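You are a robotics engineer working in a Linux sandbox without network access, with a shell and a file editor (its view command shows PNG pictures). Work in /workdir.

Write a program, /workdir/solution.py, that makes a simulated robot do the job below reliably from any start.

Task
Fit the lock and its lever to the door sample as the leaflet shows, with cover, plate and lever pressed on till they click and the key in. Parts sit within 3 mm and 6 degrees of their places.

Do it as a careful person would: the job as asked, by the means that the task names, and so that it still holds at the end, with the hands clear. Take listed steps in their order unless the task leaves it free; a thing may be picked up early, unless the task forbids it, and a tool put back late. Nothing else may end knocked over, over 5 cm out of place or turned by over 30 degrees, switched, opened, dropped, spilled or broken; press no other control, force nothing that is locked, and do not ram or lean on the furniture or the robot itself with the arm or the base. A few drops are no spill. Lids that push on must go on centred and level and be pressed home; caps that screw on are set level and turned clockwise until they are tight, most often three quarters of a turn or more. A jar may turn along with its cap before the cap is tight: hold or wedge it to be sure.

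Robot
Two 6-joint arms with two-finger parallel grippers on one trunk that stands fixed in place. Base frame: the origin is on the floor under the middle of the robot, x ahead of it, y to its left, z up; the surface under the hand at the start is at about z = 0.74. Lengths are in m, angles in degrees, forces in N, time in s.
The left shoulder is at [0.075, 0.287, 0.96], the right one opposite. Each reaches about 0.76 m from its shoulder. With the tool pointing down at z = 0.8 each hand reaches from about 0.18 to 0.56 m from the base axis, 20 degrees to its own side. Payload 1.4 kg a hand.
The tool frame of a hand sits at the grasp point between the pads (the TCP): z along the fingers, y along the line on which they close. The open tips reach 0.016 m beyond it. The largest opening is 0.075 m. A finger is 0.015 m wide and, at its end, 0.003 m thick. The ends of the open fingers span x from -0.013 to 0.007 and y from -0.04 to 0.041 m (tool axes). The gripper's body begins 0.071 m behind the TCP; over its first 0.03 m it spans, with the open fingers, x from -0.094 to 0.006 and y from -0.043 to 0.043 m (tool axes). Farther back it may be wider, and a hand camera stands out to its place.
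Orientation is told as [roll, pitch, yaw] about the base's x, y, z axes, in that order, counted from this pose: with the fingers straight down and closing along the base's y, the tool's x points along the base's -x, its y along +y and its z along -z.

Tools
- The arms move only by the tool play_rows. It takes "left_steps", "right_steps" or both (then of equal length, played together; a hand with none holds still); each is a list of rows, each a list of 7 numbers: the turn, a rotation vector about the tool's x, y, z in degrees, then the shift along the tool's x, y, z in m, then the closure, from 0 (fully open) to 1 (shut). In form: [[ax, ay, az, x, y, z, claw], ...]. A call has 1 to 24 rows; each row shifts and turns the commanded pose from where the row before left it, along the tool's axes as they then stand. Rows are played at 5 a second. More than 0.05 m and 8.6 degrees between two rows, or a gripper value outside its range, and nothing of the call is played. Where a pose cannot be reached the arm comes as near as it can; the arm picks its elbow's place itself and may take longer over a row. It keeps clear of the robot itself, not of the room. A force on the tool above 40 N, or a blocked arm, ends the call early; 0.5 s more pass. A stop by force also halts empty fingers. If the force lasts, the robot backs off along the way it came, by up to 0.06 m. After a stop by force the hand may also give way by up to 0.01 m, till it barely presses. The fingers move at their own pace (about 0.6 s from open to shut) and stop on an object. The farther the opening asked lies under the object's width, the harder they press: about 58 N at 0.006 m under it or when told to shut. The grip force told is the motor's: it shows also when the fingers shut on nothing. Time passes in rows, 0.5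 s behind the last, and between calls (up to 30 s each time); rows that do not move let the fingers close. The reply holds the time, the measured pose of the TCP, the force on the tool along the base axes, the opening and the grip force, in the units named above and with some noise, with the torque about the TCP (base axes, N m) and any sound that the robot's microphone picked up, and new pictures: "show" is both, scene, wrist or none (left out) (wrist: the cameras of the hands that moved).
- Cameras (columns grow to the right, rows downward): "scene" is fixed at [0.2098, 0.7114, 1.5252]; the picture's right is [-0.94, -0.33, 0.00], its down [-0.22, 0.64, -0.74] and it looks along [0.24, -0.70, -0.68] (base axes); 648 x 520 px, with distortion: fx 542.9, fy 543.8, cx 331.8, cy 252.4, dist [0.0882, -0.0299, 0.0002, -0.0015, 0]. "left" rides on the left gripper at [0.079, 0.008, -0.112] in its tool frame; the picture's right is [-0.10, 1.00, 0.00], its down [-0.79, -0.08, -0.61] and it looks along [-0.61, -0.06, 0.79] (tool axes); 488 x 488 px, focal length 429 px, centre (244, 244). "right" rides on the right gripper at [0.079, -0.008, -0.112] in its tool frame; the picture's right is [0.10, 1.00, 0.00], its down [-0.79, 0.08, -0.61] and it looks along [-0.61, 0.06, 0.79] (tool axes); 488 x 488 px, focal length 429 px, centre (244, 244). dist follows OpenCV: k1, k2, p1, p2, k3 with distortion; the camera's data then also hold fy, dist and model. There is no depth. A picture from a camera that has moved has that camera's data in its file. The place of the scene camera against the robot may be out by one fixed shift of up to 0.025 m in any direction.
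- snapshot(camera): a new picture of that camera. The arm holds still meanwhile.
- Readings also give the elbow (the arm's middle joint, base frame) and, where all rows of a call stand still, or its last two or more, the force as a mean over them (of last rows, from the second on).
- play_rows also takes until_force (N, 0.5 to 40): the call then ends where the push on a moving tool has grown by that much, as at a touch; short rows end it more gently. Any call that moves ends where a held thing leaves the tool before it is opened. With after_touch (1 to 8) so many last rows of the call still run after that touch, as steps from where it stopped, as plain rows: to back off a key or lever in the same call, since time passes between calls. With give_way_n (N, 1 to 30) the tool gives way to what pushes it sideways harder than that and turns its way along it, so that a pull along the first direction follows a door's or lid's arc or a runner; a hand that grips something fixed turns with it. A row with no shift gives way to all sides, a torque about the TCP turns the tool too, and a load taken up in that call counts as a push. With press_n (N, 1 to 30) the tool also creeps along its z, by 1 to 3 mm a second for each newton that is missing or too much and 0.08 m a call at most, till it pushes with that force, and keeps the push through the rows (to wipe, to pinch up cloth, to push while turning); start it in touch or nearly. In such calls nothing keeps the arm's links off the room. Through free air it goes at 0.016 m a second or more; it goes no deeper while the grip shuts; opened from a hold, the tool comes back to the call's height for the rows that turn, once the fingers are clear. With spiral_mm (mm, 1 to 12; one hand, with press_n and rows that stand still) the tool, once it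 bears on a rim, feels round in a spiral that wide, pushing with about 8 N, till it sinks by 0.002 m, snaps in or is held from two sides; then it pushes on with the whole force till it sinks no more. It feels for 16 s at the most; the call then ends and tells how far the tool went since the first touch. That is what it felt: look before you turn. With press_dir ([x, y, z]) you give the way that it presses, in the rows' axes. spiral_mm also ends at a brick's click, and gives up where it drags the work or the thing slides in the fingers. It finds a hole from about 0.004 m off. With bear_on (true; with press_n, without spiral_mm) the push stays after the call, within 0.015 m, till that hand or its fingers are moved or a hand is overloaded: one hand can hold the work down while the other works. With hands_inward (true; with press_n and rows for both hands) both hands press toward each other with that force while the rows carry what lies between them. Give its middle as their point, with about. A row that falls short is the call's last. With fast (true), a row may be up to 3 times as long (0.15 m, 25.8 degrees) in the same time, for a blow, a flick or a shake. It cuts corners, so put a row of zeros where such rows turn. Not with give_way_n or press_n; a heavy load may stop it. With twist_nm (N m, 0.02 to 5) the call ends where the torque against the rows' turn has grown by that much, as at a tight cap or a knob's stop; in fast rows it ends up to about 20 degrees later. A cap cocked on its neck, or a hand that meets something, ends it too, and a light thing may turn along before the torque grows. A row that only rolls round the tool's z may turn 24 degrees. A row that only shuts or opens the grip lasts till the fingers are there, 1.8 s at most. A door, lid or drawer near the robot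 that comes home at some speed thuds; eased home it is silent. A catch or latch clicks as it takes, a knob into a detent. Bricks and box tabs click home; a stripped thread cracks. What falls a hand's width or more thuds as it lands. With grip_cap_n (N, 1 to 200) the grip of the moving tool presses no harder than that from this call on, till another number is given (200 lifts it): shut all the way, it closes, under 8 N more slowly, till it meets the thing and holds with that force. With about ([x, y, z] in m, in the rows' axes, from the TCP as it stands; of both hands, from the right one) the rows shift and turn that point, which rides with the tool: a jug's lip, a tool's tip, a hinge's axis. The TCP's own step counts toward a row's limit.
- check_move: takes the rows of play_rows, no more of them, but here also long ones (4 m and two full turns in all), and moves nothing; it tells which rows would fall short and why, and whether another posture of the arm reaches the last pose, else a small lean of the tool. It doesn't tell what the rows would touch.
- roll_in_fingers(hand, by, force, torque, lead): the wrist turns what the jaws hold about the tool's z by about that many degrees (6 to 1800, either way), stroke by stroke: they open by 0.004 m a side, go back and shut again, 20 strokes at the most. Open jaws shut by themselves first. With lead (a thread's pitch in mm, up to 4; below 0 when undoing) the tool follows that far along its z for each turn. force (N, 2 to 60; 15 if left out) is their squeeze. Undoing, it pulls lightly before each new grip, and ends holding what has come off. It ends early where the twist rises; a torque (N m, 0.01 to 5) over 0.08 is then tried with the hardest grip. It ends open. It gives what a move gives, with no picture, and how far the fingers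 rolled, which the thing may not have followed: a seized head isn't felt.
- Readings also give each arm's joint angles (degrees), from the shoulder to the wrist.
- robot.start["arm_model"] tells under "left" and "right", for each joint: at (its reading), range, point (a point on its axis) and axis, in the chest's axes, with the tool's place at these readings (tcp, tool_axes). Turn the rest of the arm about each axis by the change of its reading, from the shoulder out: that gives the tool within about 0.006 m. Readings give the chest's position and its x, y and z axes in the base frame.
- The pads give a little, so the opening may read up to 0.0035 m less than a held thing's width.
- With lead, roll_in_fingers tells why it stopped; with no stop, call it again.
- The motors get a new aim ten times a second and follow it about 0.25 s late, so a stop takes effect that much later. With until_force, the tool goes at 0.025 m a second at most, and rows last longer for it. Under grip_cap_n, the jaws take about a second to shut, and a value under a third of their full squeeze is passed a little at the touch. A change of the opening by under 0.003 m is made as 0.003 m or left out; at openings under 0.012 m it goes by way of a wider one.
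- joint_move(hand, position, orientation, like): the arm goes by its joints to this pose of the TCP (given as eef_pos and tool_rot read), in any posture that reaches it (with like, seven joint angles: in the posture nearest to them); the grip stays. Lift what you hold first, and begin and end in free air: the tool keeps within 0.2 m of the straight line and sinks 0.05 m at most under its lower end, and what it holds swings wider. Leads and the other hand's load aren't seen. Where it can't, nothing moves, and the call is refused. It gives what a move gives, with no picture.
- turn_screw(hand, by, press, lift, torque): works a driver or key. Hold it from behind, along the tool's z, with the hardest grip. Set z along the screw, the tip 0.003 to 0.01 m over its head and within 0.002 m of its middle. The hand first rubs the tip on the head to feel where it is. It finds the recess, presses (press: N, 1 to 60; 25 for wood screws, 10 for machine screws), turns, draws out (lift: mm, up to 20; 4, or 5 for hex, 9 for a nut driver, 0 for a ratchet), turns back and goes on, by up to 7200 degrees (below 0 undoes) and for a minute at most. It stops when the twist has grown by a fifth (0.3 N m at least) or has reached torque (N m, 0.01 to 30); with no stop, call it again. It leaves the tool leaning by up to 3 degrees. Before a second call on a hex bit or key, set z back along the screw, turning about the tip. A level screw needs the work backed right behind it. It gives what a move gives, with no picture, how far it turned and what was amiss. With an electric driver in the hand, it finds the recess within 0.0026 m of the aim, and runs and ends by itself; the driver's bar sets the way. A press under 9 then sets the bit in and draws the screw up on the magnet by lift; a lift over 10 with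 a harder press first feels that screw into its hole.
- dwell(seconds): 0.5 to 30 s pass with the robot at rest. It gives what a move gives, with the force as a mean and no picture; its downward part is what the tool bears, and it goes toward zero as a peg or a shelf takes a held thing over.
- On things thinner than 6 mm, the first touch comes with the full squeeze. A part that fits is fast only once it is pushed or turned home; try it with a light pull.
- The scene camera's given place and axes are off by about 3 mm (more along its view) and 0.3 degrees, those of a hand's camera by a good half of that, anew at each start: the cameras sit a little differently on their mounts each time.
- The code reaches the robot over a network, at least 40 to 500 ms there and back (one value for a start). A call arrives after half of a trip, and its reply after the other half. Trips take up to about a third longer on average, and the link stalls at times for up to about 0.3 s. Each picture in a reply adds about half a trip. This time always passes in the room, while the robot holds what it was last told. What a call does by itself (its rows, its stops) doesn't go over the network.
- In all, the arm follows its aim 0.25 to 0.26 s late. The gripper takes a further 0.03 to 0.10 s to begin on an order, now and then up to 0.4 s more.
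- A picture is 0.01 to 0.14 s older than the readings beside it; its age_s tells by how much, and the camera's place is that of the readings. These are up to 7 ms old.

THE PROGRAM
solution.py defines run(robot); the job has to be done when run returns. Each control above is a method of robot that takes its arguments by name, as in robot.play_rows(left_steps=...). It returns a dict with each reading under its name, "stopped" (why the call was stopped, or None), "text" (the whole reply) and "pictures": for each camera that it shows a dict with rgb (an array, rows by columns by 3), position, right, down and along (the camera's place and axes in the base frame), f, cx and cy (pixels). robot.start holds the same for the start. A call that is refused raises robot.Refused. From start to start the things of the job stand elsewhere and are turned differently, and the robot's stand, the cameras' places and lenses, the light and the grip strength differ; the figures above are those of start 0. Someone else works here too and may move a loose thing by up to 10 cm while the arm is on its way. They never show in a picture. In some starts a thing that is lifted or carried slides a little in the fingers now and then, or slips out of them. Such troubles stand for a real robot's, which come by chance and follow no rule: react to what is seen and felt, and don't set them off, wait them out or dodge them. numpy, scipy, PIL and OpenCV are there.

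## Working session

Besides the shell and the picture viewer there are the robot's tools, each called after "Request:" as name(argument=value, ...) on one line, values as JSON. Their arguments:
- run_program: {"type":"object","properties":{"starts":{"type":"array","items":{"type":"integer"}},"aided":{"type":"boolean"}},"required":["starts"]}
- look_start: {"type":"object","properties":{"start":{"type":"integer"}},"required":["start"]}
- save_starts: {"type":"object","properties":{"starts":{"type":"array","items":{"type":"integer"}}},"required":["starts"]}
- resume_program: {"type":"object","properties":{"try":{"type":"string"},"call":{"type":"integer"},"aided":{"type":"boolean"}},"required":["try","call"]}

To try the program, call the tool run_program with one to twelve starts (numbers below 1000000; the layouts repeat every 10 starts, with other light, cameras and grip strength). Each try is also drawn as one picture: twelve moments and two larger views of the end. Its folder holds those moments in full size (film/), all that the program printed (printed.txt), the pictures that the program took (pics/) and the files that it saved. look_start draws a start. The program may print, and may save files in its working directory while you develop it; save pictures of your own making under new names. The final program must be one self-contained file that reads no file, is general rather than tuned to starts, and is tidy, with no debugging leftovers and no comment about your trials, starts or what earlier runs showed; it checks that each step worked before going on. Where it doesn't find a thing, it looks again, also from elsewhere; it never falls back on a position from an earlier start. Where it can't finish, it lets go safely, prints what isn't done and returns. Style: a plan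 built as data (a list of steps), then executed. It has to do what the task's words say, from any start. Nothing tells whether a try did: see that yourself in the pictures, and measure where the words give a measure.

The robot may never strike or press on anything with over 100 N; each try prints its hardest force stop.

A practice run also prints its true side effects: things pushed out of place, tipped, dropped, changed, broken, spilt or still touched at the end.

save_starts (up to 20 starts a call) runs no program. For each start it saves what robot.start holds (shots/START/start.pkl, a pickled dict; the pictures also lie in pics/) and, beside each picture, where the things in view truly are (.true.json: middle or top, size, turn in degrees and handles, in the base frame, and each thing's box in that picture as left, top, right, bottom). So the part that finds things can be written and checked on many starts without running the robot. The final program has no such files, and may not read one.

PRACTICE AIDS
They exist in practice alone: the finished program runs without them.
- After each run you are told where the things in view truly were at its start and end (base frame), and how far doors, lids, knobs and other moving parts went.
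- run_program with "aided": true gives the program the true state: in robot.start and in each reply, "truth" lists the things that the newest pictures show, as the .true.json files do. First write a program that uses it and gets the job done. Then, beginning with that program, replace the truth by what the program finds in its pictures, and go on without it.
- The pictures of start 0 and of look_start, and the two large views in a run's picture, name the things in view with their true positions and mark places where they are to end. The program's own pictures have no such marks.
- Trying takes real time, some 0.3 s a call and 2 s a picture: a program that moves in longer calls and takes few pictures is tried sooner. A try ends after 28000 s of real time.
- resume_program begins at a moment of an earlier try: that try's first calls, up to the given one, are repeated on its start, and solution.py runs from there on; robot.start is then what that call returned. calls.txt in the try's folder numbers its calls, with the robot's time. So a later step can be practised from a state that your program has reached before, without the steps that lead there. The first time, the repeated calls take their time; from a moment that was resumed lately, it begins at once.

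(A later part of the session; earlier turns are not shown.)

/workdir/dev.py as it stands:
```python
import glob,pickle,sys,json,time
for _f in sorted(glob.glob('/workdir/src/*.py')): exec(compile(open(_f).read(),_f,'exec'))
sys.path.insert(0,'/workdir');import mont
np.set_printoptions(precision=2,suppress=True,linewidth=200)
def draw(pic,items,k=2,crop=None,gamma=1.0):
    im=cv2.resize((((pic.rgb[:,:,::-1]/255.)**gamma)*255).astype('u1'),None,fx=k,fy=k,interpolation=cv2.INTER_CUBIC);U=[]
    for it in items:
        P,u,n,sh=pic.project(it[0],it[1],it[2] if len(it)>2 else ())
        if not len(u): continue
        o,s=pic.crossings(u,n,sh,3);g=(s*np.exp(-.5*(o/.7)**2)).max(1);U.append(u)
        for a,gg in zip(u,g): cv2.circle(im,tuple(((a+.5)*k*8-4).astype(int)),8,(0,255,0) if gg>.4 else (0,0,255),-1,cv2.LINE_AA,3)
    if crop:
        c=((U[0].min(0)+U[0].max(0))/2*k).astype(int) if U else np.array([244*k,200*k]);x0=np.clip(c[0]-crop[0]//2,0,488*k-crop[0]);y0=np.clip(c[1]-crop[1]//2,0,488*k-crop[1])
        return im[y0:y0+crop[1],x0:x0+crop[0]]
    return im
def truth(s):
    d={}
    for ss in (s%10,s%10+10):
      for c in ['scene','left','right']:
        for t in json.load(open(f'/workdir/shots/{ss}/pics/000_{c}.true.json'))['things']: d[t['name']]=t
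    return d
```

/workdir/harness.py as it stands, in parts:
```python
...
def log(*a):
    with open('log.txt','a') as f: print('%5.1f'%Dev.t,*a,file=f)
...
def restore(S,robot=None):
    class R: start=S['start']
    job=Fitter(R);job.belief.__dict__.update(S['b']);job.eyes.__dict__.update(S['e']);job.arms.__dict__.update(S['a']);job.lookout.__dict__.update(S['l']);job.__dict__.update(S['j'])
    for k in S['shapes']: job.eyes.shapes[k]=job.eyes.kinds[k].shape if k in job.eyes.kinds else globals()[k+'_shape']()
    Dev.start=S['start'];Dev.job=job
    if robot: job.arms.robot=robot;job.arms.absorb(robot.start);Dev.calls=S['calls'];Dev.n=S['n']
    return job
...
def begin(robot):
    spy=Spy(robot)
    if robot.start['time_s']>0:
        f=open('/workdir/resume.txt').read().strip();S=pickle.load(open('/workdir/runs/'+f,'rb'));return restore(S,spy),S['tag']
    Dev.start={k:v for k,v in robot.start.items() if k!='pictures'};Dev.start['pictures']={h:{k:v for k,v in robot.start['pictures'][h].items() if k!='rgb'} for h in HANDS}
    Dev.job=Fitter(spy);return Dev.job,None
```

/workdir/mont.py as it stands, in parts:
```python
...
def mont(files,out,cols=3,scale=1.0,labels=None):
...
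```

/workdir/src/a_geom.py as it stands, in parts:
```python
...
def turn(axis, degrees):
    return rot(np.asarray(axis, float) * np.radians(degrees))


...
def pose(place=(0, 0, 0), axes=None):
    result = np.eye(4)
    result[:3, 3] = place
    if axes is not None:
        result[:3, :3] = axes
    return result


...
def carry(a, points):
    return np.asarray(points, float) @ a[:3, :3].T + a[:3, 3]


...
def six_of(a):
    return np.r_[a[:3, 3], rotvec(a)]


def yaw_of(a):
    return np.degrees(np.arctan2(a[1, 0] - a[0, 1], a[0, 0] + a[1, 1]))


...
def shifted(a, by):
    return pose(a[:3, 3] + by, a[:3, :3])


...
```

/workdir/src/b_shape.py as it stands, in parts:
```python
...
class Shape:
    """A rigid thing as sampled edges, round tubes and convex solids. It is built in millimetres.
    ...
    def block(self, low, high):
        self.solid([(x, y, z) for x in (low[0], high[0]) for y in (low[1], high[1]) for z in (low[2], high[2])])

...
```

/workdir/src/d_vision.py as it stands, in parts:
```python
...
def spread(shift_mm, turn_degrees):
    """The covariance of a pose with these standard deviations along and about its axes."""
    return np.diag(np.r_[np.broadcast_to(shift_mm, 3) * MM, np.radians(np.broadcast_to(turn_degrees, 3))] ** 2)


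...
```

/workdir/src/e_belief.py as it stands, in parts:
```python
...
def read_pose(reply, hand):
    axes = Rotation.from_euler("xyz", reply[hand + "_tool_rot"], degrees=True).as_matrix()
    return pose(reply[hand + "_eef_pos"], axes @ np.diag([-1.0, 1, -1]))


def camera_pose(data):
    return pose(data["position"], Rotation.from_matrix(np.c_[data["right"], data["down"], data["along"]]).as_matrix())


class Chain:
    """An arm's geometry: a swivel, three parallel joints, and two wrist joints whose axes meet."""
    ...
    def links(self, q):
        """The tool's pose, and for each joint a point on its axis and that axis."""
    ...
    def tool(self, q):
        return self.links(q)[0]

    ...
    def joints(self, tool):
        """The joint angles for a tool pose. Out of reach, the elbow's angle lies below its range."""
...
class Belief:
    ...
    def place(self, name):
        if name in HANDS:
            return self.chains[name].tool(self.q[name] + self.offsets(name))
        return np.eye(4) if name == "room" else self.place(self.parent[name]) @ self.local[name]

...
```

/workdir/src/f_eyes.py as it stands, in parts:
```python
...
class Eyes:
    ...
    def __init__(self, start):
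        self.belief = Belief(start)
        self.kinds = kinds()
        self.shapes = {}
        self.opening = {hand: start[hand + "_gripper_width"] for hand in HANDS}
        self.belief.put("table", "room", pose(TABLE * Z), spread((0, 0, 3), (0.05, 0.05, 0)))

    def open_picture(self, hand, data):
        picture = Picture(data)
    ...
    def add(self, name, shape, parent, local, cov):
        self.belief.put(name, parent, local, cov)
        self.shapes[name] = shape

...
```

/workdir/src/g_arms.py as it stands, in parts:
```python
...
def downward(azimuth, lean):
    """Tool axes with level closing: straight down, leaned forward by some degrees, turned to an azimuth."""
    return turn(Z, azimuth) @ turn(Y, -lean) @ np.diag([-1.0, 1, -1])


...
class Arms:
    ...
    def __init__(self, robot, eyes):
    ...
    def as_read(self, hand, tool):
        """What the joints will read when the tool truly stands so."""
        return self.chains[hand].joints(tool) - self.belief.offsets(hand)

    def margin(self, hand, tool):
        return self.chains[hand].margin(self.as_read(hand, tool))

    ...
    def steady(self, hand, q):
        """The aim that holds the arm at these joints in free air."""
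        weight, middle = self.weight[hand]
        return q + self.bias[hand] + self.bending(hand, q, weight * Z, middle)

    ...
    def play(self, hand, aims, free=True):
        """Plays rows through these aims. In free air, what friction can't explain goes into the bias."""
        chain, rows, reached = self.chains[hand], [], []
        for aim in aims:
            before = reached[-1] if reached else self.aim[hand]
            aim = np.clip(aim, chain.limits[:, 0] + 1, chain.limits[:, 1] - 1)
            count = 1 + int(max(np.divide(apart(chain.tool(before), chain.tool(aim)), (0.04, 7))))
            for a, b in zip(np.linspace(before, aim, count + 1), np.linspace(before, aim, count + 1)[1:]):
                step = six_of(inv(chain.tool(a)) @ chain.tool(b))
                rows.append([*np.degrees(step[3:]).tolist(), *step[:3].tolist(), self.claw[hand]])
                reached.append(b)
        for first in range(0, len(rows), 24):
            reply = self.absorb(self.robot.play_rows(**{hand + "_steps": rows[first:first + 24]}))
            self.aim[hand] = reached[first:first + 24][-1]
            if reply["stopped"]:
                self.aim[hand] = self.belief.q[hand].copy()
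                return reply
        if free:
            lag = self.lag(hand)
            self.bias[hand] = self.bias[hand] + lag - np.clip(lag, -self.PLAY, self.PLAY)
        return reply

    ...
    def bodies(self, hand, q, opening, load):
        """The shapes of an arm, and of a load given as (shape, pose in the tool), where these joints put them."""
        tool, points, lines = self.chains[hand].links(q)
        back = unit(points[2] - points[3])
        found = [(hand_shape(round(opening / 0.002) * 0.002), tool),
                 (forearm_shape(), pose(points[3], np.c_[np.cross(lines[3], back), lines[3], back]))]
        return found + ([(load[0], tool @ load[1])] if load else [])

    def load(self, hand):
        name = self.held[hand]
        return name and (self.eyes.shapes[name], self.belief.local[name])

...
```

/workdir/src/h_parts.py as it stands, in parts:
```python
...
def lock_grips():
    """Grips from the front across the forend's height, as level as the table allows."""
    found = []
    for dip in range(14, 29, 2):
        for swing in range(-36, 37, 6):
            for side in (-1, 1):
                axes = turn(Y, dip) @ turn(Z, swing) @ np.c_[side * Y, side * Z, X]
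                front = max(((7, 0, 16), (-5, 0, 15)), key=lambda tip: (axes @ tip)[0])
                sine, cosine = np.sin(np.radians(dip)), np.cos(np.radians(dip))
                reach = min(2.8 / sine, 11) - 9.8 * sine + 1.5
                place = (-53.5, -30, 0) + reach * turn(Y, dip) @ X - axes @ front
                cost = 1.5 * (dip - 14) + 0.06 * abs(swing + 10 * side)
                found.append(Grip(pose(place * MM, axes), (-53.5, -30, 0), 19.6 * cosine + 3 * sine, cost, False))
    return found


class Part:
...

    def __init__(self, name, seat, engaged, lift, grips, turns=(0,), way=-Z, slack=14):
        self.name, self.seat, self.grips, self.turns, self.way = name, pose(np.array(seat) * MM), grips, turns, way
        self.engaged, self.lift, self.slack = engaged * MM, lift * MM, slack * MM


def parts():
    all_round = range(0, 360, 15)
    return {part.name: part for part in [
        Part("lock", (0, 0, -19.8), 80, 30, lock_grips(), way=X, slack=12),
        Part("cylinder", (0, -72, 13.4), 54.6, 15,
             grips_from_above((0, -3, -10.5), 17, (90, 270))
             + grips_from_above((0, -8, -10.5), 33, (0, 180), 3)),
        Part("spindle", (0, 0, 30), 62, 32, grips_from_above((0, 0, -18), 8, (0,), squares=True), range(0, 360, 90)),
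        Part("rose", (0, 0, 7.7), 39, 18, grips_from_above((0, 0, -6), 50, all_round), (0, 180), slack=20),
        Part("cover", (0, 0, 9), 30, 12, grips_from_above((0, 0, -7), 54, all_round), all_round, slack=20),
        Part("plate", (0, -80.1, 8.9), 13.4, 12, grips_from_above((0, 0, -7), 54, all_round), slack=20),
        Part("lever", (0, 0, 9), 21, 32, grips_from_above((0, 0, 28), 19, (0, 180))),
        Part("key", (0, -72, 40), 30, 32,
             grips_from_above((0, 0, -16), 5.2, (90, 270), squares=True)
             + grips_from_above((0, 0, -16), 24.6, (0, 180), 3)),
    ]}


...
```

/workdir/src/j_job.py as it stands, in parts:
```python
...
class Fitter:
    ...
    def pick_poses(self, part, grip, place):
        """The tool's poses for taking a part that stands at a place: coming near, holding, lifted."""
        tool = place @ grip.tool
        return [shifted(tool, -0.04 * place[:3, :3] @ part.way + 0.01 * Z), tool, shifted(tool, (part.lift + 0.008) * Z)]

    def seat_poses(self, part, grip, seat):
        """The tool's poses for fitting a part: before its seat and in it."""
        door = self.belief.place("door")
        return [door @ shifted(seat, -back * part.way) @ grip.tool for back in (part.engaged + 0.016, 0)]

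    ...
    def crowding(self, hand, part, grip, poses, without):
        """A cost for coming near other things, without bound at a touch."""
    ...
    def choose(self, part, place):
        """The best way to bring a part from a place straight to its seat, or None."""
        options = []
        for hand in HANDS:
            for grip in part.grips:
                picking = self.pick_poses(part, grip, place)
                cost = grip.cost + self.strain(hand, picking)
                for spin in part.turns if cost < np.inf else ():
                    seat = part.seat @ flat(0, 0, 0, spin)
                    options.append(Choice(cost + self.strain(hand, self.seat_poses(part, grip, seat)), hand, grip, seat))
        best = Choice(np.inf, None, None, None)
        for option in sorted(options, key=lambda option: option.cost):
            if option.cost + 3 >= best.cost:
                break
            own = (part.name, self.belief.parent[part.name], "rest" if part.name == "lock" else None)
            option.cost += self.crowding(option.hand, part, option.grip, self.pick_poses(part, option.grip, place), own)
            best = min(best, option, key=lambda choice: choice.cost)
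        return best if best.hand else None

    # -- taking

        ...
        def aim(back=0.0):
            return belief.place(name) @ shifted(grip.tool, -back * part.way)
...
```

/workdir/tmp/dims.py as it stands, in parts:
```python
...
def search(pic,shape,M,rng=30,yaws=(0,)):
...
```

View /workdir/tmp/a.png

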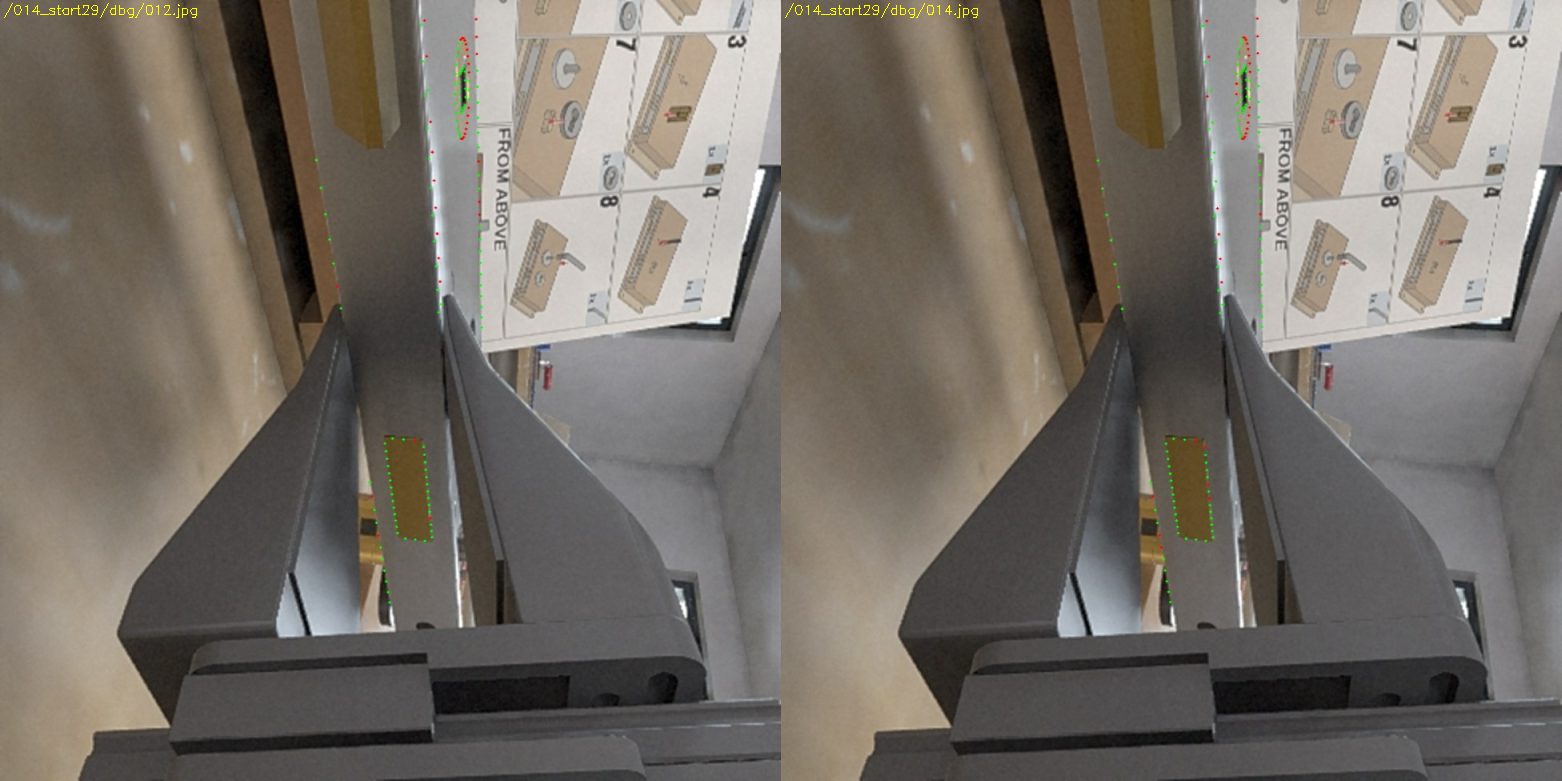

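```bash
cd /workdir && cat > tmp/x.py <<'E'
exec(open('/workdir/dev.py').read());exec(open('/workdir/harness.py').read())
S=pickle.load(open('runs/014_start29/ck_43.pkl','rb'));j=restore(S)
for h in HANDS:
    q=j.belief.q[h];print(q,j.arms.aim[h]);print(j.arms.chains[h].links(q)[1]*1e3)
print(j.arms.chains['left'].limits, j.arms.chains['left'].lengths)
a=[cv2.imread(f) for f in (sorted(glob.glob('runs/014_start29/film/*'))[-1],'start0/pics/000_scene.png','shots/3/pics/000_scene.png','shots/5/pics/000_scene.png')]
mont.mont(a,'tmp/a.png',2,1.0)
for s in range(10): print(json.load(open(f'shots/{s}/pics/000_scene.json'))['position'])
E
python tmp/x.py
```

```text
[ 70.79  52.22 110.74 -42.56 153.61 -61.56] [ 64.99  77.88 104.53 -66.21 150.58 -69.52]
[[  60.2   300.    960.  ]
 [  66.76  281.16  960.  ]
 [ 135.44   84.08 1121.77]
 [ 177.92  -37.81  905.06]
 [ 198.9   -98.03  867.65]
 [ 198.9   -98.03  867.65]]
[ 20.2  -10.6  103.91  82.05  92.01  -3.59] [ 20.17 -10.55 103.85  82.07  92.02  -3.53]
[[  60.2  -300.    960.  ]
 [  78.98 -306.91  960.  ]
 [  33.41 -290.14 1219.51]
 [ 266.23 -375.79 1265.17]
 [ 271.84 -377.85 1191.49]
 [ 271.84 -377.85 1191.49]]
[[-148.  173.]
 [ -88.  118.]
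 [   2.  175.]
 [ -88.   88.]
 [   2.  178.]
 [-118.  118.]] [0.26 0.25 0.07]
[0.2098, 0.7114, 1.5252]
[0.2134, 1.0365, 1.576]
[0.2757, 0.5959, 1.6321]
[0.1517, -0.7535, 1.4127]
[-0.4103, 0.7661, 2.1711]
[0.2966, 0.6689, 1.4737]
[-0.0228, 0.944, 2.2557]
[0.2152, 0.5231, 1.5679]
[0.0743, 0.7486, 1.9259]
[0.2584, 0.652, 1.5455]
```

View /workdir/tmp/a.png

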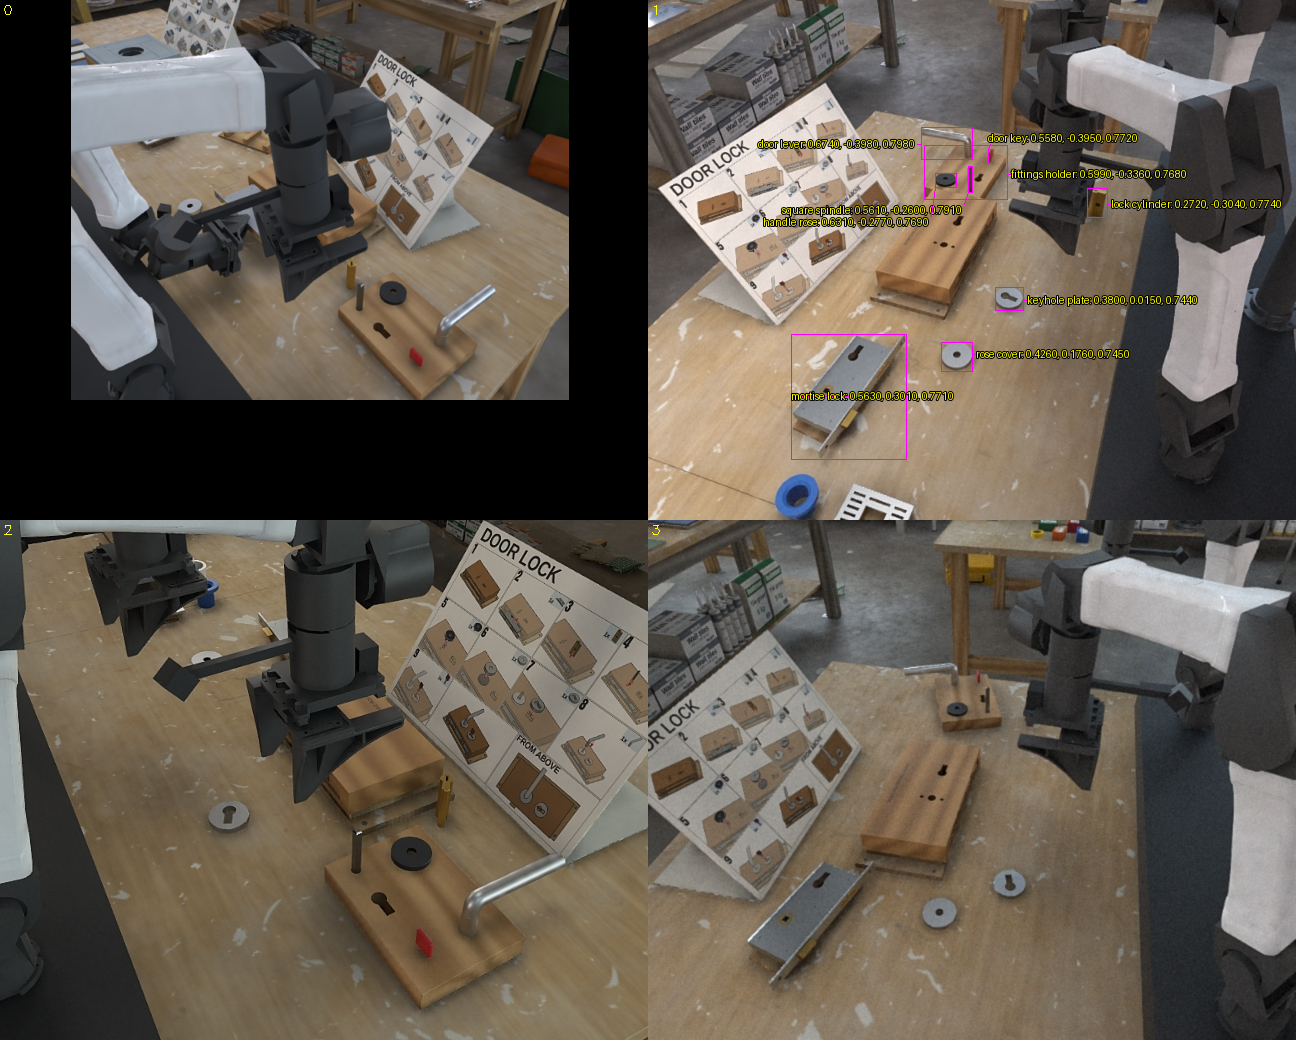

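```bash
cd /workdir && cat > tmp/x.py <<'E'
exec(open('/workdir/dev.py').read())
ims=[]
for s in (1,4,6,8):
    j=json.load(open(f'shots/{s}/pics/000_scene.json'));im=cv2.imread(f'shots/{s}/pics/000_scene.png');im=((im/255.)**.6*255).astype('u1')
    C=camera_pose(j);K=np.array([[j['f'],0,j['cx']],[0,j['fy'],j['cy']],[0,0,1]])
    def px(P): return cv2.projectPoints(carry(inv(C),P),np.zeros(3),np.zeros(3),K,np.array(j['dist']))[0][:,0].astype(np.int32)
    for x,z,c in ((0.15,0.893,(0,0,255)),(0.2,0.893,(0,255,0))):
        for p in px([(x,y,z) for y in np.arange(-.6,.61,.1)]): cv2.circle(im,tuple(p),2,c,-1)
    ims.append(im)
mont.mont(ims,'tmp/a.png',2,1.2)
E
python tmp/x.py
```

```text
(no output)
```

View /workdir/tmp/a.png

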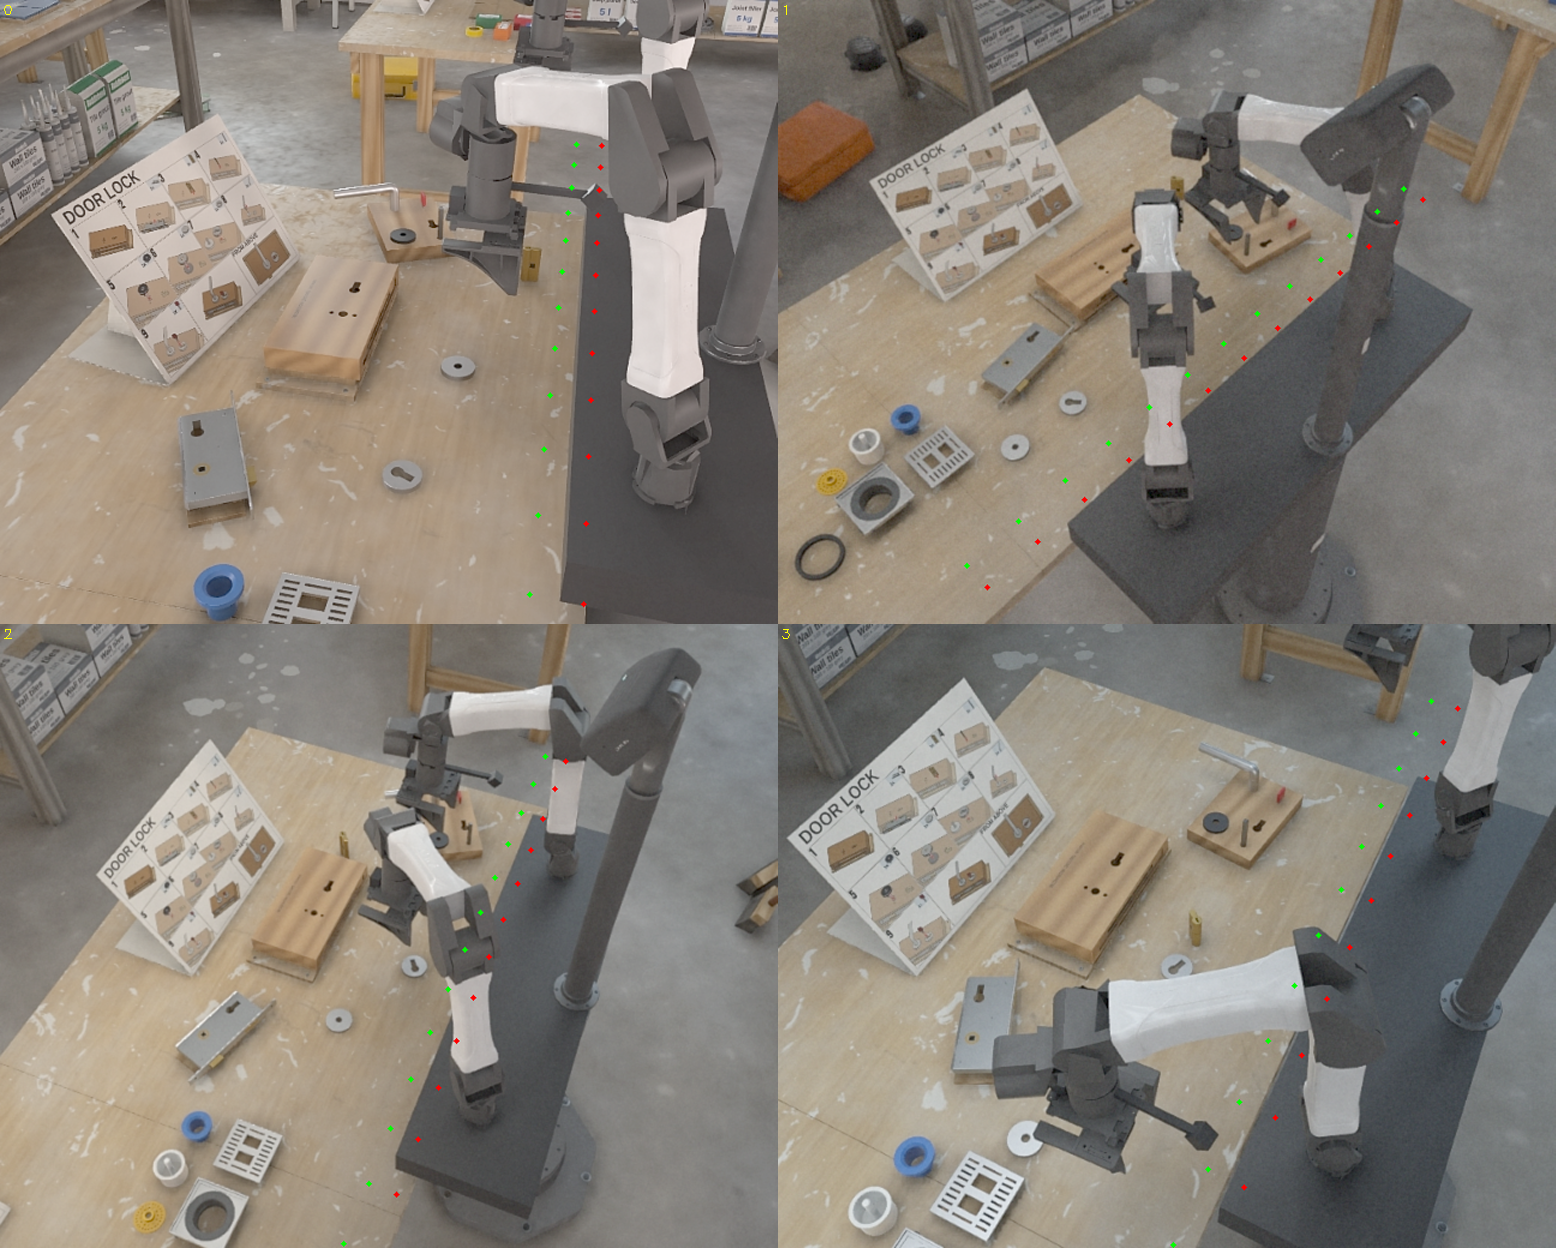

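```bash
cd /workdir && cat > solution.py <<'E'
exec(open('/workdir/dev.py').read());exec(open('/workdir/harness.py').read())
import re
def run(robot):
    job,tag=begin(robot);A=job.arms;B=job.belief;rs=np.random.default_rng(1);L=[]
    for h in HANDS:
        sg=1 if h=='left' else -1;ch=A.chains[h];T0=read_pose(robot.start,h);n=0
        while n<45:
            side=rs.choice([-1,1]);dip=rs.uniform(10,30);sw=-sg*rs.uniform(0,40)
            ax=turn(Y,dip)@turn(Z,sw)@np.c_[side*Y,side*Z,X];p=np.array([0.46,sg*rs.uniform(-.1,.25),rs.uniform(.77,.81)])
            if n%4==3: ax=downward(rs.uniform(-100,100),rs.uniform(-15,25));p=np.array([0.34,sg*rs.uniform(-.1,.4),rs.uniform(.75,.82)])
            Ts=[pose(p-(0.007*k,0,0),ax) for k in range(23)]
            if ch.margin(ch.joints(Ts[0]))<3 or ch.margin(ch.joints(Ts[12]))<1: continue
            n+=1;Ts=[shifted(Ts[0],(0,0,.08))]+Ts
            rows=[[*np.degrees(s[3:]).tolist(),*s[:3].tolist(),0.7] for s in [six_of(inv(a)@b) for a,b in zip([T0]+Ts,Ts)]]
            r=robot.check_move(**{h+'_steps':rows});L.append((h,Ts,r['text']))
    pickle.dump(L,open('log.pkl','wb'));log(L[0][2][:900]);log(L[1][2][:900])
E
echo 009_start29/ck_17.pkl > resume.txt
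```

```text
(no output)
```

Request:
resume_program(try="009_start29", call=17)

```text
start 29: the program ran to its end; ended at 82 s after 90 calls; force stops 0; side effects: none; picture: runs/015_start29/film.png
truly, at the start (base frame, m): mortise lock middle [0.617, 0.296, 0.771], turned -73.0 degrees; lock cylinder middle [0.466, -0.273, 0.774], turned 47.0 degrees; square spindle middle [0.42, -0.342, 0.791], turned -94.0 degrees; handle rose middle [0.489, -0.362, 0.769], turned -94.0 degrees; door key middle [0.411, -0.476, 0.772], turned -94.0 degrees; rose cover middle [0.346, 0.144, 0.745], turned -120.0 degrees; keyhole plate middle [0.362, 0.005, 0.744], turned -51.0 degrees; door lever middle [0.527, -0.485, 0.798], turned -94.0 degrees; fittings holder middle [0.455, -0.419, 0.768], turned -94.0 degrees
truly, at the end (base frame, m): mortise lock middle [0.617, 0.296, 0.771], turned -73.0 degrees; lock cylinder middle [0.466, -0.273, 0.774], turned 47.0 degrees; square spindle middle [0.42, -0.342, 0.791], turned -94.0 degrees; handle rose middle [0.489, -0.362, 0.769], turned -94.0 degrees; door key middle [0.411, -0.476, 0.772], turned -94.0 degrees; rose cover middle [0.346, 0.144, 0.745], turned -120.0 degrees; keyhole plate middle [0.362, 0.005, 0.744], turned -51.0 degrees; door lever middle [0.527, -0.485, 0.798], turned -94.0 degrees; drain grate middle [0.431, 0.485, 0.76], turned -90.0 degrees; fittings holder middle [0.455, -0.419, 0.768], turned -94.0 degrees; grate rest middle [0.431, 0.485, 0.749], turned -90.0 degrees; dip tube middle [0.535, 0.482, 0.761], turned -90.0 degrees; drain frame middle [0.435, 0.615, 0.76], turned -90.0 degrees; trap cup middle [0.542, 0.565, 0.772], turned -90.0 degrees
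```

```bash
cd /workdir && cat runs/015_start29/log.txt; tail -5 runs/015_start29/printed.txt
```

```text
  0.0 left hand would fall short: row 16, 17, 18, 19, 20, 21, 22, 23, 24 (row 16: the arm would meet the robot's body; short by 0.009 m and 0.0 degrees; no clear posture reaches the last pose from here; it does with the tool turned by [-1.0, 10.0, -11.0] degrees about the base axes)
  0.0 left hand would fall short: row 13, 14, 15, 16, 17, 18, 19, 20, 21, 22, 23, 24 (row 13: the arm would meet the robot's body; short by 0.01 m and 0.0 degrees; no clear posture reaches the last pose from here; it does with the tool turned by [0.0, 20.0, -22.0] degrees about the base axes)
```

```bash
cd /workdir && cat > tmp/x.py <<'E'
exec(open('/workdir/dev.py').read());import re,plot
st=pickle.load(open('runs/010_start29/ck_33.pkl','rb'))['start'];L=pickle.load(open('runs/015_start29/log.pkl','rb'))
D=[]
for h,Ts,t in L:
    m=re.search(r'\(row (\d+): ([^;]*); short by ([\d.]+)',t)
    ch=Chain(st,h)
    if not m: continue
    k=int(m[1])-1
    if 'body' not in m[2]: continue
    if k<2: continue
    T=shifted(Ts[k],(0.0035,0,0));q=ch.joints(T);_,p,l=ch.links(q)
    D.append(np.r_[p[2]*1e3,p[3]*1e3,p[4]*1e3,q,T[2,2],float(m[3])*1e3])
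D=np.array(D);D=D[np.argsort(D[:,5])];np.set_printoptions(precision=0,linewidth=200);print(len(D));print(D[::2,[0,2,3,4,5,6,8,9,12,13,14,16]].round())
E
python tmp/x.py
```

```text
83
[[ 195. 1086.  209.  -67.  835.  247.  817.  -58.  -84.   54.   77.    7.]
 [ 169. 1068.  211.  -28.  836.  240.  812.   65.  -61.  138.  -72.    4.]
 [ 202. 1096.  209.   90.  844.  250.  824.   55.  -85.  112.  105.    8.]
 [ 180. 1092.  208.  -31.  846.  242.  826.  -61.  -75.   62.   74.    8.]
 [ 212. 1100.  211.  111.  847.  254.  824.   51.  -86.  118.  106.    4.]
 [ 179. 1095.  207.   34.  849.  240.  825.   61.  -72.  143.  -73.    9.]
 [ 202. 1102.  207.   97.  849.  248.  826.   54.  -84.  124.  106.   10.]
 [ 166. 1081.  212.   32.  855.  240.  829.  -65.  -57.   41.   71.    3.]
 [ 216. 1113.  207. -135.  861.  251.  831.  -49.  -84.   48. -107.    8.]
 [ 184. 1111.  207.   61.  862.  244.  844.   59.  -79.  113.  -75.   10.]
 [ 204. 1119.  205. -118.  867.  247.  836.  -52.  -78.   75. -113.   10.]
 [ 164. 1104.  205.   -3.  871.  232.  832.   64.  -50.  146.  -61.   10.]
 [ 157. 1091.  206.   47.  873.  231.  836.  -67.  -43.   38.   62.    5.]
 [ 214. 1125.  209.  140.  873.  255.  846.   47.  -84.  100.  109.    4.]
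 [ 195. 1127.  205.  106.  875.  246.  848.   53.  -78.  117.  109.    7.]
 [ 185. 1127.  203.  -87.  876.  240.  847.  -56.  -73.   61. -111.    8.]
 [ 179. 1128.  205.   67.  881.  238.  839.   58.  -58.  135.  -61.    4.]
 [ 152. 1108.  198.   27.  885.  222.  845.  -67.  -44.   46.   59.    7.]
 [ 159. 1121.  198.   11.  886.  225.  849.   65.  -52.  138.  -62.    9.]
 [ 208. 1143.  193.  165.  891.  240.  860.   45.  -84.  110.  109.    9.]
 [ 189. 1144.  192. -131.  892.  232.  857.  -52.  -75.   51. -112.    3.]
 [ 147. 1105.  195.  -51.  893.  218.  853.   69.  -39.  143.  -59.    3.]
 [ 168. 1145.  192.   82.  897.  223.  855.   59.  -58.  136.  -61.    4.]
 [ 180. 1152.  182.  135.  900.  223.  874.   53.  -82.  107.  -70.    8.]
 [ 169. 1157.  167.  141.  905.  205.  875.   56.  -80.  116.  -68.    4.]
 [ 154. 1160.  167. -108.  909.  196.  867.  -61.  -63.   47.   59.    6.]
 [ 165. 1165.  161. -152.  913.  196.  873.  -56.  -72.   48.   63.    3.]
 [ 143. 1161.  166.   80.  915.  193.  873.   64.  -57.  138.  -59.    8.]
 [ 147. 1167.  170.   94.  920.  196.  870.   62.  -49.  134.  -53.    6.]
 [ 139. 1159.  175.   44.  923.  195.  868.   66.  -36.  141.  -47.    7.]
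 [ 130. 1136.  177.   42.  929.  192.  871.  -71.  -18.   33.   43.    8.]
 [ 155. 1213.  253.  333.  981.  248.  907.  -10.   13.   99.  -67.   10.]
 [ 128. 1213.  220. -138.  997.  225.  924.  -45.   11.   96.   41.    9.]
 [ 121. 1206.  200.   74. 1005.  217.  937.   58.   -2.   89.   -2.    7.]
 [ 112. 1221.  237. -386. 1011.  241.  937.   26.   16.   88.  -32.    4.]
 [ 112. 1217.  221. -115. 1028.  232.  956.  -49.   15.   97.   28.    3.]
 [  75. 1224.  234.  260. 1032.  230.  958.   13.   30.  100.  108.    7.]
 [ 150. 1145.  249.  -95. 1039.  247.  965.   64.   55.   89.   17.    5.]
 [  47. 1222.  214.  349. 1041.  229.  969.  -18.   19.  101.   43.    4.]
 [  67. 1224.  234. -247. 1041.  228.  968.  -17.   35.   77.   70.    5.]
 [  28. 1218.  188.  216. 1053.  205.  982.   33.   19.   93.   10.    9.]
 [ -20. 1204.  184. -291. 1057.  205.  986.   -4.   24.  102.   35.    7.]]
```

```bash
cd /workdir && cat >> src/c_models.py <<'E'


@lru_cache(maxsize=1)
def platform_shape():
    """The robot's own platform and post in the base frame, with the margin that the robot keeps."""
    s = Shape()
    s.block((60, -480, 843), (168, 480, 900))
    s.block((-80, -50, 900), (20, 50, 1400))
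    return s
E
cat > tmp/x.py <<'E'
exec(open('/workdir/dev.py').read());exec(open('/workdir/harness.py').read());import re,plot
S=pickle.load(open('runs/010_start29/ck_33.pkl','rb'));job=restore(S);A=job.arms;L=pickle.load(open('runs/015_start29/log.pkl','rb'))
D=[]
for h,Ts,t in L:
    m=re.search(r'\(row (\d+): ([^;]*); short by ([\d.]+)',t)
    ch=A.chains[h]
    if not m: continue
    k=int(m[1])-1
    if 'body' not in m[2] or k<2: continue
    T=shifted(Ts[k],(float(m[3]),0,0));q=ch.joints(T)
    t0=time.time();g=[gap(s,p,platform_shape(),np.eye(4),0.05)*1e3 for s,p in A.bodies(h,q,0.022,None)]
    D.append([ch.links(q)[1][3,2]*1e3,*g,q[5]])
D=np.array(D);D=D[np.argsort(D[:,0])];np.set_printoptions(precision=0,linewidth=200);print(D.T.round().astype(int),time.time()-t0,len(platform_shape().cloud))
E
python tmp/x.py
```

```text
[[ 835  836  836  837  844  845  846  846  847  847  849  849  849  851  855  857  861  861  862  863  867  870  870  872  873  873  873  874  875  876  876  878  881  883  884  886  886  887  891
   892  892  892  893  896  897  898  900  903  905  906  909  910  913  913  914  916  920  921  922  924  928  952  981  993  997 1004 1005 1006 1011 1013 1028 1029 1032 1034 1039 1041 1041 1041
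  1041 1044 1053 1056 1057]
 [  35   32   30   38   26   39   27   35   33   36   38   36    9   31   27   35   46   23   26    7   16   22   29   27   21   27   12   34   28   23   25   24   26   25   11   24   17   19   22
    21   23   17    5    9   10    0   11  -12   -9  -12  -14   -8  -17  -16  -15  -16  -15  -15  -13  -26  -15  -28  -23    7   17  -19  -25    4  -28  -22    3   -1   16   -1    2  -12  -25  -26
    15    5  -26  -24  -28]
 [   0    0   -8   -4    3    2   -2    3   -7    3   -3    3    2    1   -6    2    2   -2    0    4    2   -4   -3    0   -7   -1    1   -2   -2   -3   -3   -4   -4   -6  -11   -8   -8   -9  -12
   -15  -14  -16  -15  -16  -16  -19  -22  -29  -30  -30  -28  -27  -22  -24  -27  -26  -22  -22  -21  -21  -14    1   50   46   46   50   41   45   50   50   50   50   50   50   50   50   50   50
    50   50   50   50   50]
 [  78   77  -72   75  105   75   74 -104   66  106  -74  105  112  109   71  105 -107  -72  -76 -113 -112  -69  -62  -70   62   71  109  -65  109 -111  111   74  -61 -111   59 -113  -63  108  108
    69 -111 -112  -59  -68  -61  -56  -70  -54  -68   63   60  -53   63   64  -60   56  -53   51  -48   54   43  -36  -67  100   42    7   -3   28  -33  115   28 -105  108  -38   17  -60   43  -37
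    70   16    9   11   35]] 0.0008537769317626953 2216
```

```bash
cd /workdir
python - <<'E'
s=open('src/g_arms.py').read()
s=s.replace('''            if reply["stopped"]:
                self.aim[hand] = self.belief.q[hand].copy()
                return reply
''','''            if reply["stopped"] or "out of reach" in reply["text"]:
                self.aim[hand] = self.steady(hand, self.belief.q[hand])
                return reply
''')
open('src/g_arms.py','w').write(s)
s=open('src/f_eyes.py').read()
s=s.replace('''spread((0, 0, 3), (0.05, 0.05, 0)))
''','''spread((0, 0, 3), (0.05, 0.05, 0)))
        self.add("platform", platform_shape(), "room", np.eye(4), spread(0, 0))
''')
open('src/f_eyes.py','w').write(s)
s=open('src/h_parts.py').read()
s=s.replace('''    def __init__(self, name, seat, engaged, lift, grips, turns=(0,), way=-Z, slack=14):
''','''    def __init__(self, name, seat, engaged, lift, grips, turns=(0,), way=-Z, slack=14, weight=(0.3, (0, 0, 0))):
        self.weight, self.middle = weight[0], np.array(weight[1]) * MM
''').replace("way=X, slack=12)","way=X, slack=12, weight=(4.4, (-18, -30, 0)))").replace("range(-36, 37, 6)","range(-40, 41, 4)").replace('''                axes = turn(Y, dip) @ turn(Z, swing)''','''                if swing * side > 32:
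                    continue
                axes = turn(Y, dip) @ turn(Z, swing)''').replace("0.06 * abs(swing + 10 * side)","0.06 * abs(swing - 10 * side)")
open('src/h_parts.py','w').write(s)
s=open('src/j_job.py').read()
s=s.replace('''            option.cost += self.crowding(option.hand, part, option.grip, self.pick_poses(part, option.grip, place), own)
''','''            option.cost += self.crowding(option.hand, part, option.grip, self.pick_poses(part, option.grip, place), own)
            if option.cost < best.cost:
                poses = self.seat_poses(part, option.grip, option.goal)
                option.cost += self.crowding(option.hand, part, option.grip, poses, (part.name,))
''')
s=s.replace("for back in (part.engaged + 0.016, 0)]","for back in (part.engaged + 0.016, 0.02 * part.way[0])]")
open('src/j_job.py','w').write(s)
s=open('harness.py').read()
s=s.replace("    for k in S['shapes']:","    if 'platform' not in S['shapes']: job.belief.put('platform','room',np.eye(4),spread(0,0));job.arms.aim={h:job.belief.q[h].copy() for h in HANDS}\n    for k in S['shapes']:")
open('harness.py','w').write(s)
E
cat > tmp/x.py <<'E'
exec(open('/workdir/dev.py').read());exec(open('/workdir/harness.py').read())
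for s in range(20,30):
    job=restore(pickle.load(open(glob.glob(f'runs/009_start{s}/ck_*.pkl')[0],'rb')));B=job.belief
    if s<26: job.eyes.shapes.pop('cover')
    if s==28: job.eyes.shapes.pop('cylinder')
    t=time.time();c=job.choose(job.parts['lock'],B.place('lock'))
    print(s,B.place('door')[:2,3]*1e3,B.place('lock')[:2,3]*1e3,round(yaw_of(B.place('lock'))),c and (c.hand,round(c.cost,1),round(c.grip.cost,1),c.grip.tool[:3,2],c.grip.tool[:3,0]),'%.1f'%(time.time()-t))
E
python tmp/x.py
```

```text
20 [530.87 -22.27] [587.16 332.75] -6 ('left', np.float64(33.4), 15.1, array([ 0.89,  0.21, -0.4 ]), array([-0.19,  0.98,  0.08])) 0.5
21 [533.5  -27.57] [631.51 315.87] 27 ('left', np.float64(26.4), 12.1, array([ 0.92,  0.14, -0.37]), array([-0.13,  0.99,  0.05])) 0.7
22 [532.99 -61.08] [466.91 240.41] 8 ('left', np.float64(38.1), 6.4, array([ 0.91,  0.28, -0.3 ]), array([-0.26,  0.96,  0.09])) 0.3
23 [520.59 -22.27] [621.91 248.65] -3 ('left', np.float64(29.2), 12.1, array([ 0.91,  0.21, -0.37]), array([-0.19,  0.98,  0.08])) 0.6
24 [564.08 -31.89] [538.24 262.55] 9 ('left', np.float64(29.0), 9.4, array([ 0.9 ,  0.28, -0.33]), array([-0.26,  0.96,  0.09])) 0.4
25 [526.84 -22.74] [677.7 248.4] -15 ('left', np.float64(26.3), 9.1, array([ 0.92,  0.21, -0.33]), array([-0.2 ,  0.98,  0.07])) 0.7
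26 [530.9 -19.7] [617.49 317.  ] -18 ('left', np.float64(31.6), 15.1, array([ 0.9 ,  0.14, -0.4 ]), array([-0.13,  0.99,  0.06])) 0.6
27 [522.76 -68.32] [616.47 255.73] -24 ('left', np.float64(37.2), 18.1, array([ 0.89,  0.14, -0.43]), array([-0.13,  0.99,  0.06])) 0.5
28 [578.09  23.32] [618.01 343.28] 26 ('left', np.float64(24.0), 7.1, array([ 0.94, -0.14, -0.31]), array([ 0.13,  0.99, -0.04])) 0.6
29 [531.14 -29.55] [634.3  326.53] 16 ('left', np.float64(25.1), 9.1, array([ 0.92,  0.21, -0.33]), array([-0.2 ,  0.98,  0.07])) 0.6
```

```bash
cd /workdir && cat > tmp/x.py <<'E'
exec(open('/workdir/dev.py').read());exec(open('/workdir/harness.py').read())
np.set_printoptions(precision=0)
job=restore(pickle.load(open(glob.glob(f'runs/009_start29/ck_*.pkl')[0],'rb')));B=job.belief;A=job.arms;part=job.parts['lock']
for h in HANDS:
 for g in part.grips:
    R=g.tool[:3,:3];dip=round(np.degrees(np.arcsin(abs(R[0,1]))));sw=round(np.degrees(np.arcsin(R[1,2])));side=np.sign(R[1,0])
    if dip not in(14,20) or sw%16!=0 or (dip==20 and h=='right'): continue
    P=job.pick_poses(part,g,B.place('lock'));Sx=job.seat_poses(part,g,part.seat)
    q=A.as_read(h,Sx[0]);bod=A.bodies(h,A.chains[h].joints(Sx[0]),0.022,None)
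    print(h[0],dip,sw,side,'pick',A.as_read(h,P[1]),'pre',q,'plat',[round(gap(s,p,platform_shape(),np.eye(4),.05)*1e3) for s,p in bod],'cr %.0f %.0f'%(job.crowding(h,part,g,P,('lock','rest')),job.crowding(h,part,g,Sx,('lock',))))
E
python tmp/x.py
```

```text
l 14 -32 -1.0 pick [-12.  67. 115. -77.  63.  91.] pre [ 47.  62. 137. -96. 104. 100.] plat [27, 8] cr inf inf
l 14 -32 1.0 pick [  1.  63. 125. -84.  75. -86.] pre [ 62.  59. 131. -85. 118. -76.] plat [3, -27] cr 9 inf
l 14 -16 -1.0 pick [ -5.  64. 122. -81.  85.  92.] pre [ 56.  58. 135. -85. 128. 105.] plat [22, -13] cr inf inf
l 14 -16 1.0 pick [  9.  63. 122. -80.  99. -84.] pre [ 67.  58. 120. -67. 138. -71.] plat [0, -32] cr 6 inf
l 14 0 -1.0 pick [  2.  63. 125. -81. 107.  94.] pre [ 62.  55. 130. -66. 149. 114.] plat [12, -25] cr 7 inf
l 14 0 1.0 pick [ 16.  64. 114. -70. 121. -82.] pre [ 69.  60. 105. -40. 154. -59.] plat [11, -22] cr 7 inf
l 14 16 -1.0 pick [ 10.  62. 122. -74. 131.  98.] pre [ 67.  53. 113. -11. 165. 148.] plat [0, -14] cr 6 inf
l 14 16 1.0 pick [ 18.  67. 103. -58. 139. -78.] pre [ 68.  67.  81.  12. 165. -27.] plat [20, 7] cr inf 12
l 14 32 -1.0 pick [ 16.  62. 113. -57. 153. 106.] pre [  69.   76.   62.   86.  164. -144.] plat [2, 6] cr 9 inf
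l 14 32 1.0 pick [ 21.  72.  86. -35. 157. -69.] pre [  67.   42. -228.  405.  165.   31.] plat [-28, -25] cr inf inf
l 20 -32 -1.0 pick [-12.  62. 117. -69.  62.  91.] pre [ 47.  57. 139. -87. 103. 105.] plat [24, 9] cr inf 9
l 20 -32 1.0 pick [  1.  58. 126. -75.  75. -84.] pre [ 62.  53. 132. -75. 117. -71.] plat [2, -25] cr 4 inf
l 20 -16 -1.0 pick [ -5.  59. 124. -72.  85.  94.] pre [ 56.  52. 137. -73. 126. 110.] plat [20, -11] cr 6 inf
l 20 -16 1.0 pick [  9.  57. 124. -70.  98. -82.] pre [ 67.  52. 121. -54. 136. -64.] plat [-2, -26] cr 3 inf
l 20 0 -1.0 pick [  2.  57. 126. -71. 107.  96.] pre [ 62.  48. 131. -50. 146. 122.] plat [8, -19] cr 3 inf
l 20 0 1.0 pick [ 16.  59. 115. -59. 120. -78.] pre [ 69.  56. 104. -24. 151. -50.] plat [7, -12] cr 3 inf
l 20 16 -1.0 pick [ 10.  56. 123. -62. 130. 101.] pre [ 67.  50. 110.   2. 160. 154.] plat [-2, -3] cr 3 inf
l 20 16 1.0 pick [ 18.  62. 104. -45. 138. -73.] pre [ 68.  65.  78.  24. 160. -21.] plat [19, 14] cr 6 8
l 20 32 -1.0 pick [ 16.  57. 113. -42. 151. 112.] pre [  69.   70.   68.   77.  159. -155.] plat [1, 15] cr 7 inf
l 20 32 1.0 pick [ 21.  69.  85. -20. 154. -62.] pre [  67.   25. -178.  365.  160.   21.] plat [-28, 10] cr inf inf
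r 14 -32 -1.0 pick [  -60.    97. -1065.  1101.    19.    51.] pre [-61.  68.  76.  57.  15. -19.] plat [27, 37] cr inf inf
r 14 -32 1.0 pick [ -58.   27. -551.  654.   21. -125.] pre [-62.  55. 106.  45.  16. 156.] plat [3, 16] cr inf inf
r 14 -16 -1.0 pick [ -59.  101. -709.  723.   34.   68.] pre [-62.  53. 117. -28.  19.  38.] plat [22, 1] cr inf inf
r 14 -16 1.0 pick [ -55.   81. -306.  337.   38. -109.] pre [ -59.   48.  141.  -54.   21. -134.] plat [0, -27] cr inf inf
r 14 0 -1.0 pick [ -58.  169. -492.  430.   51.   74.] pre [-62.  53. 131. -67.  32.  61.] plat [12, -25] cr inf inf
r 14 0 1.0 pick [ -51.   32. -176.  250.   58. -104.] pre [ -51.   57.  151.  -97.   42. -111.] plat [11, -32] cr inf inf
r 14 16 -1.0 pick [ -55.   75. -291.  320.   70.   77.] pre [-58.  56. 143. -92.  50.  70.] plat [0, -35] cr inf inf
r 14 16 1.0 pick [ -47.  174. -157.   86.   77. -101.] pre [ -42.   63.  152. -111.   66. -104.] plat [20, -30] cr inf inf
r 14 32 -1.0 pick [ -51.   40. -172.  233.   89.   78.] pre [ -51.   61.  150. -110.   73.   75.] plat [2, -34] cr inf inf
r 14 32 1.0 pick [ -43.   32. -188.  257.   97. -100.] pre [ -29.   67.  151. -117.   94. -101.] plat [28, -8] cr inf inf
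```

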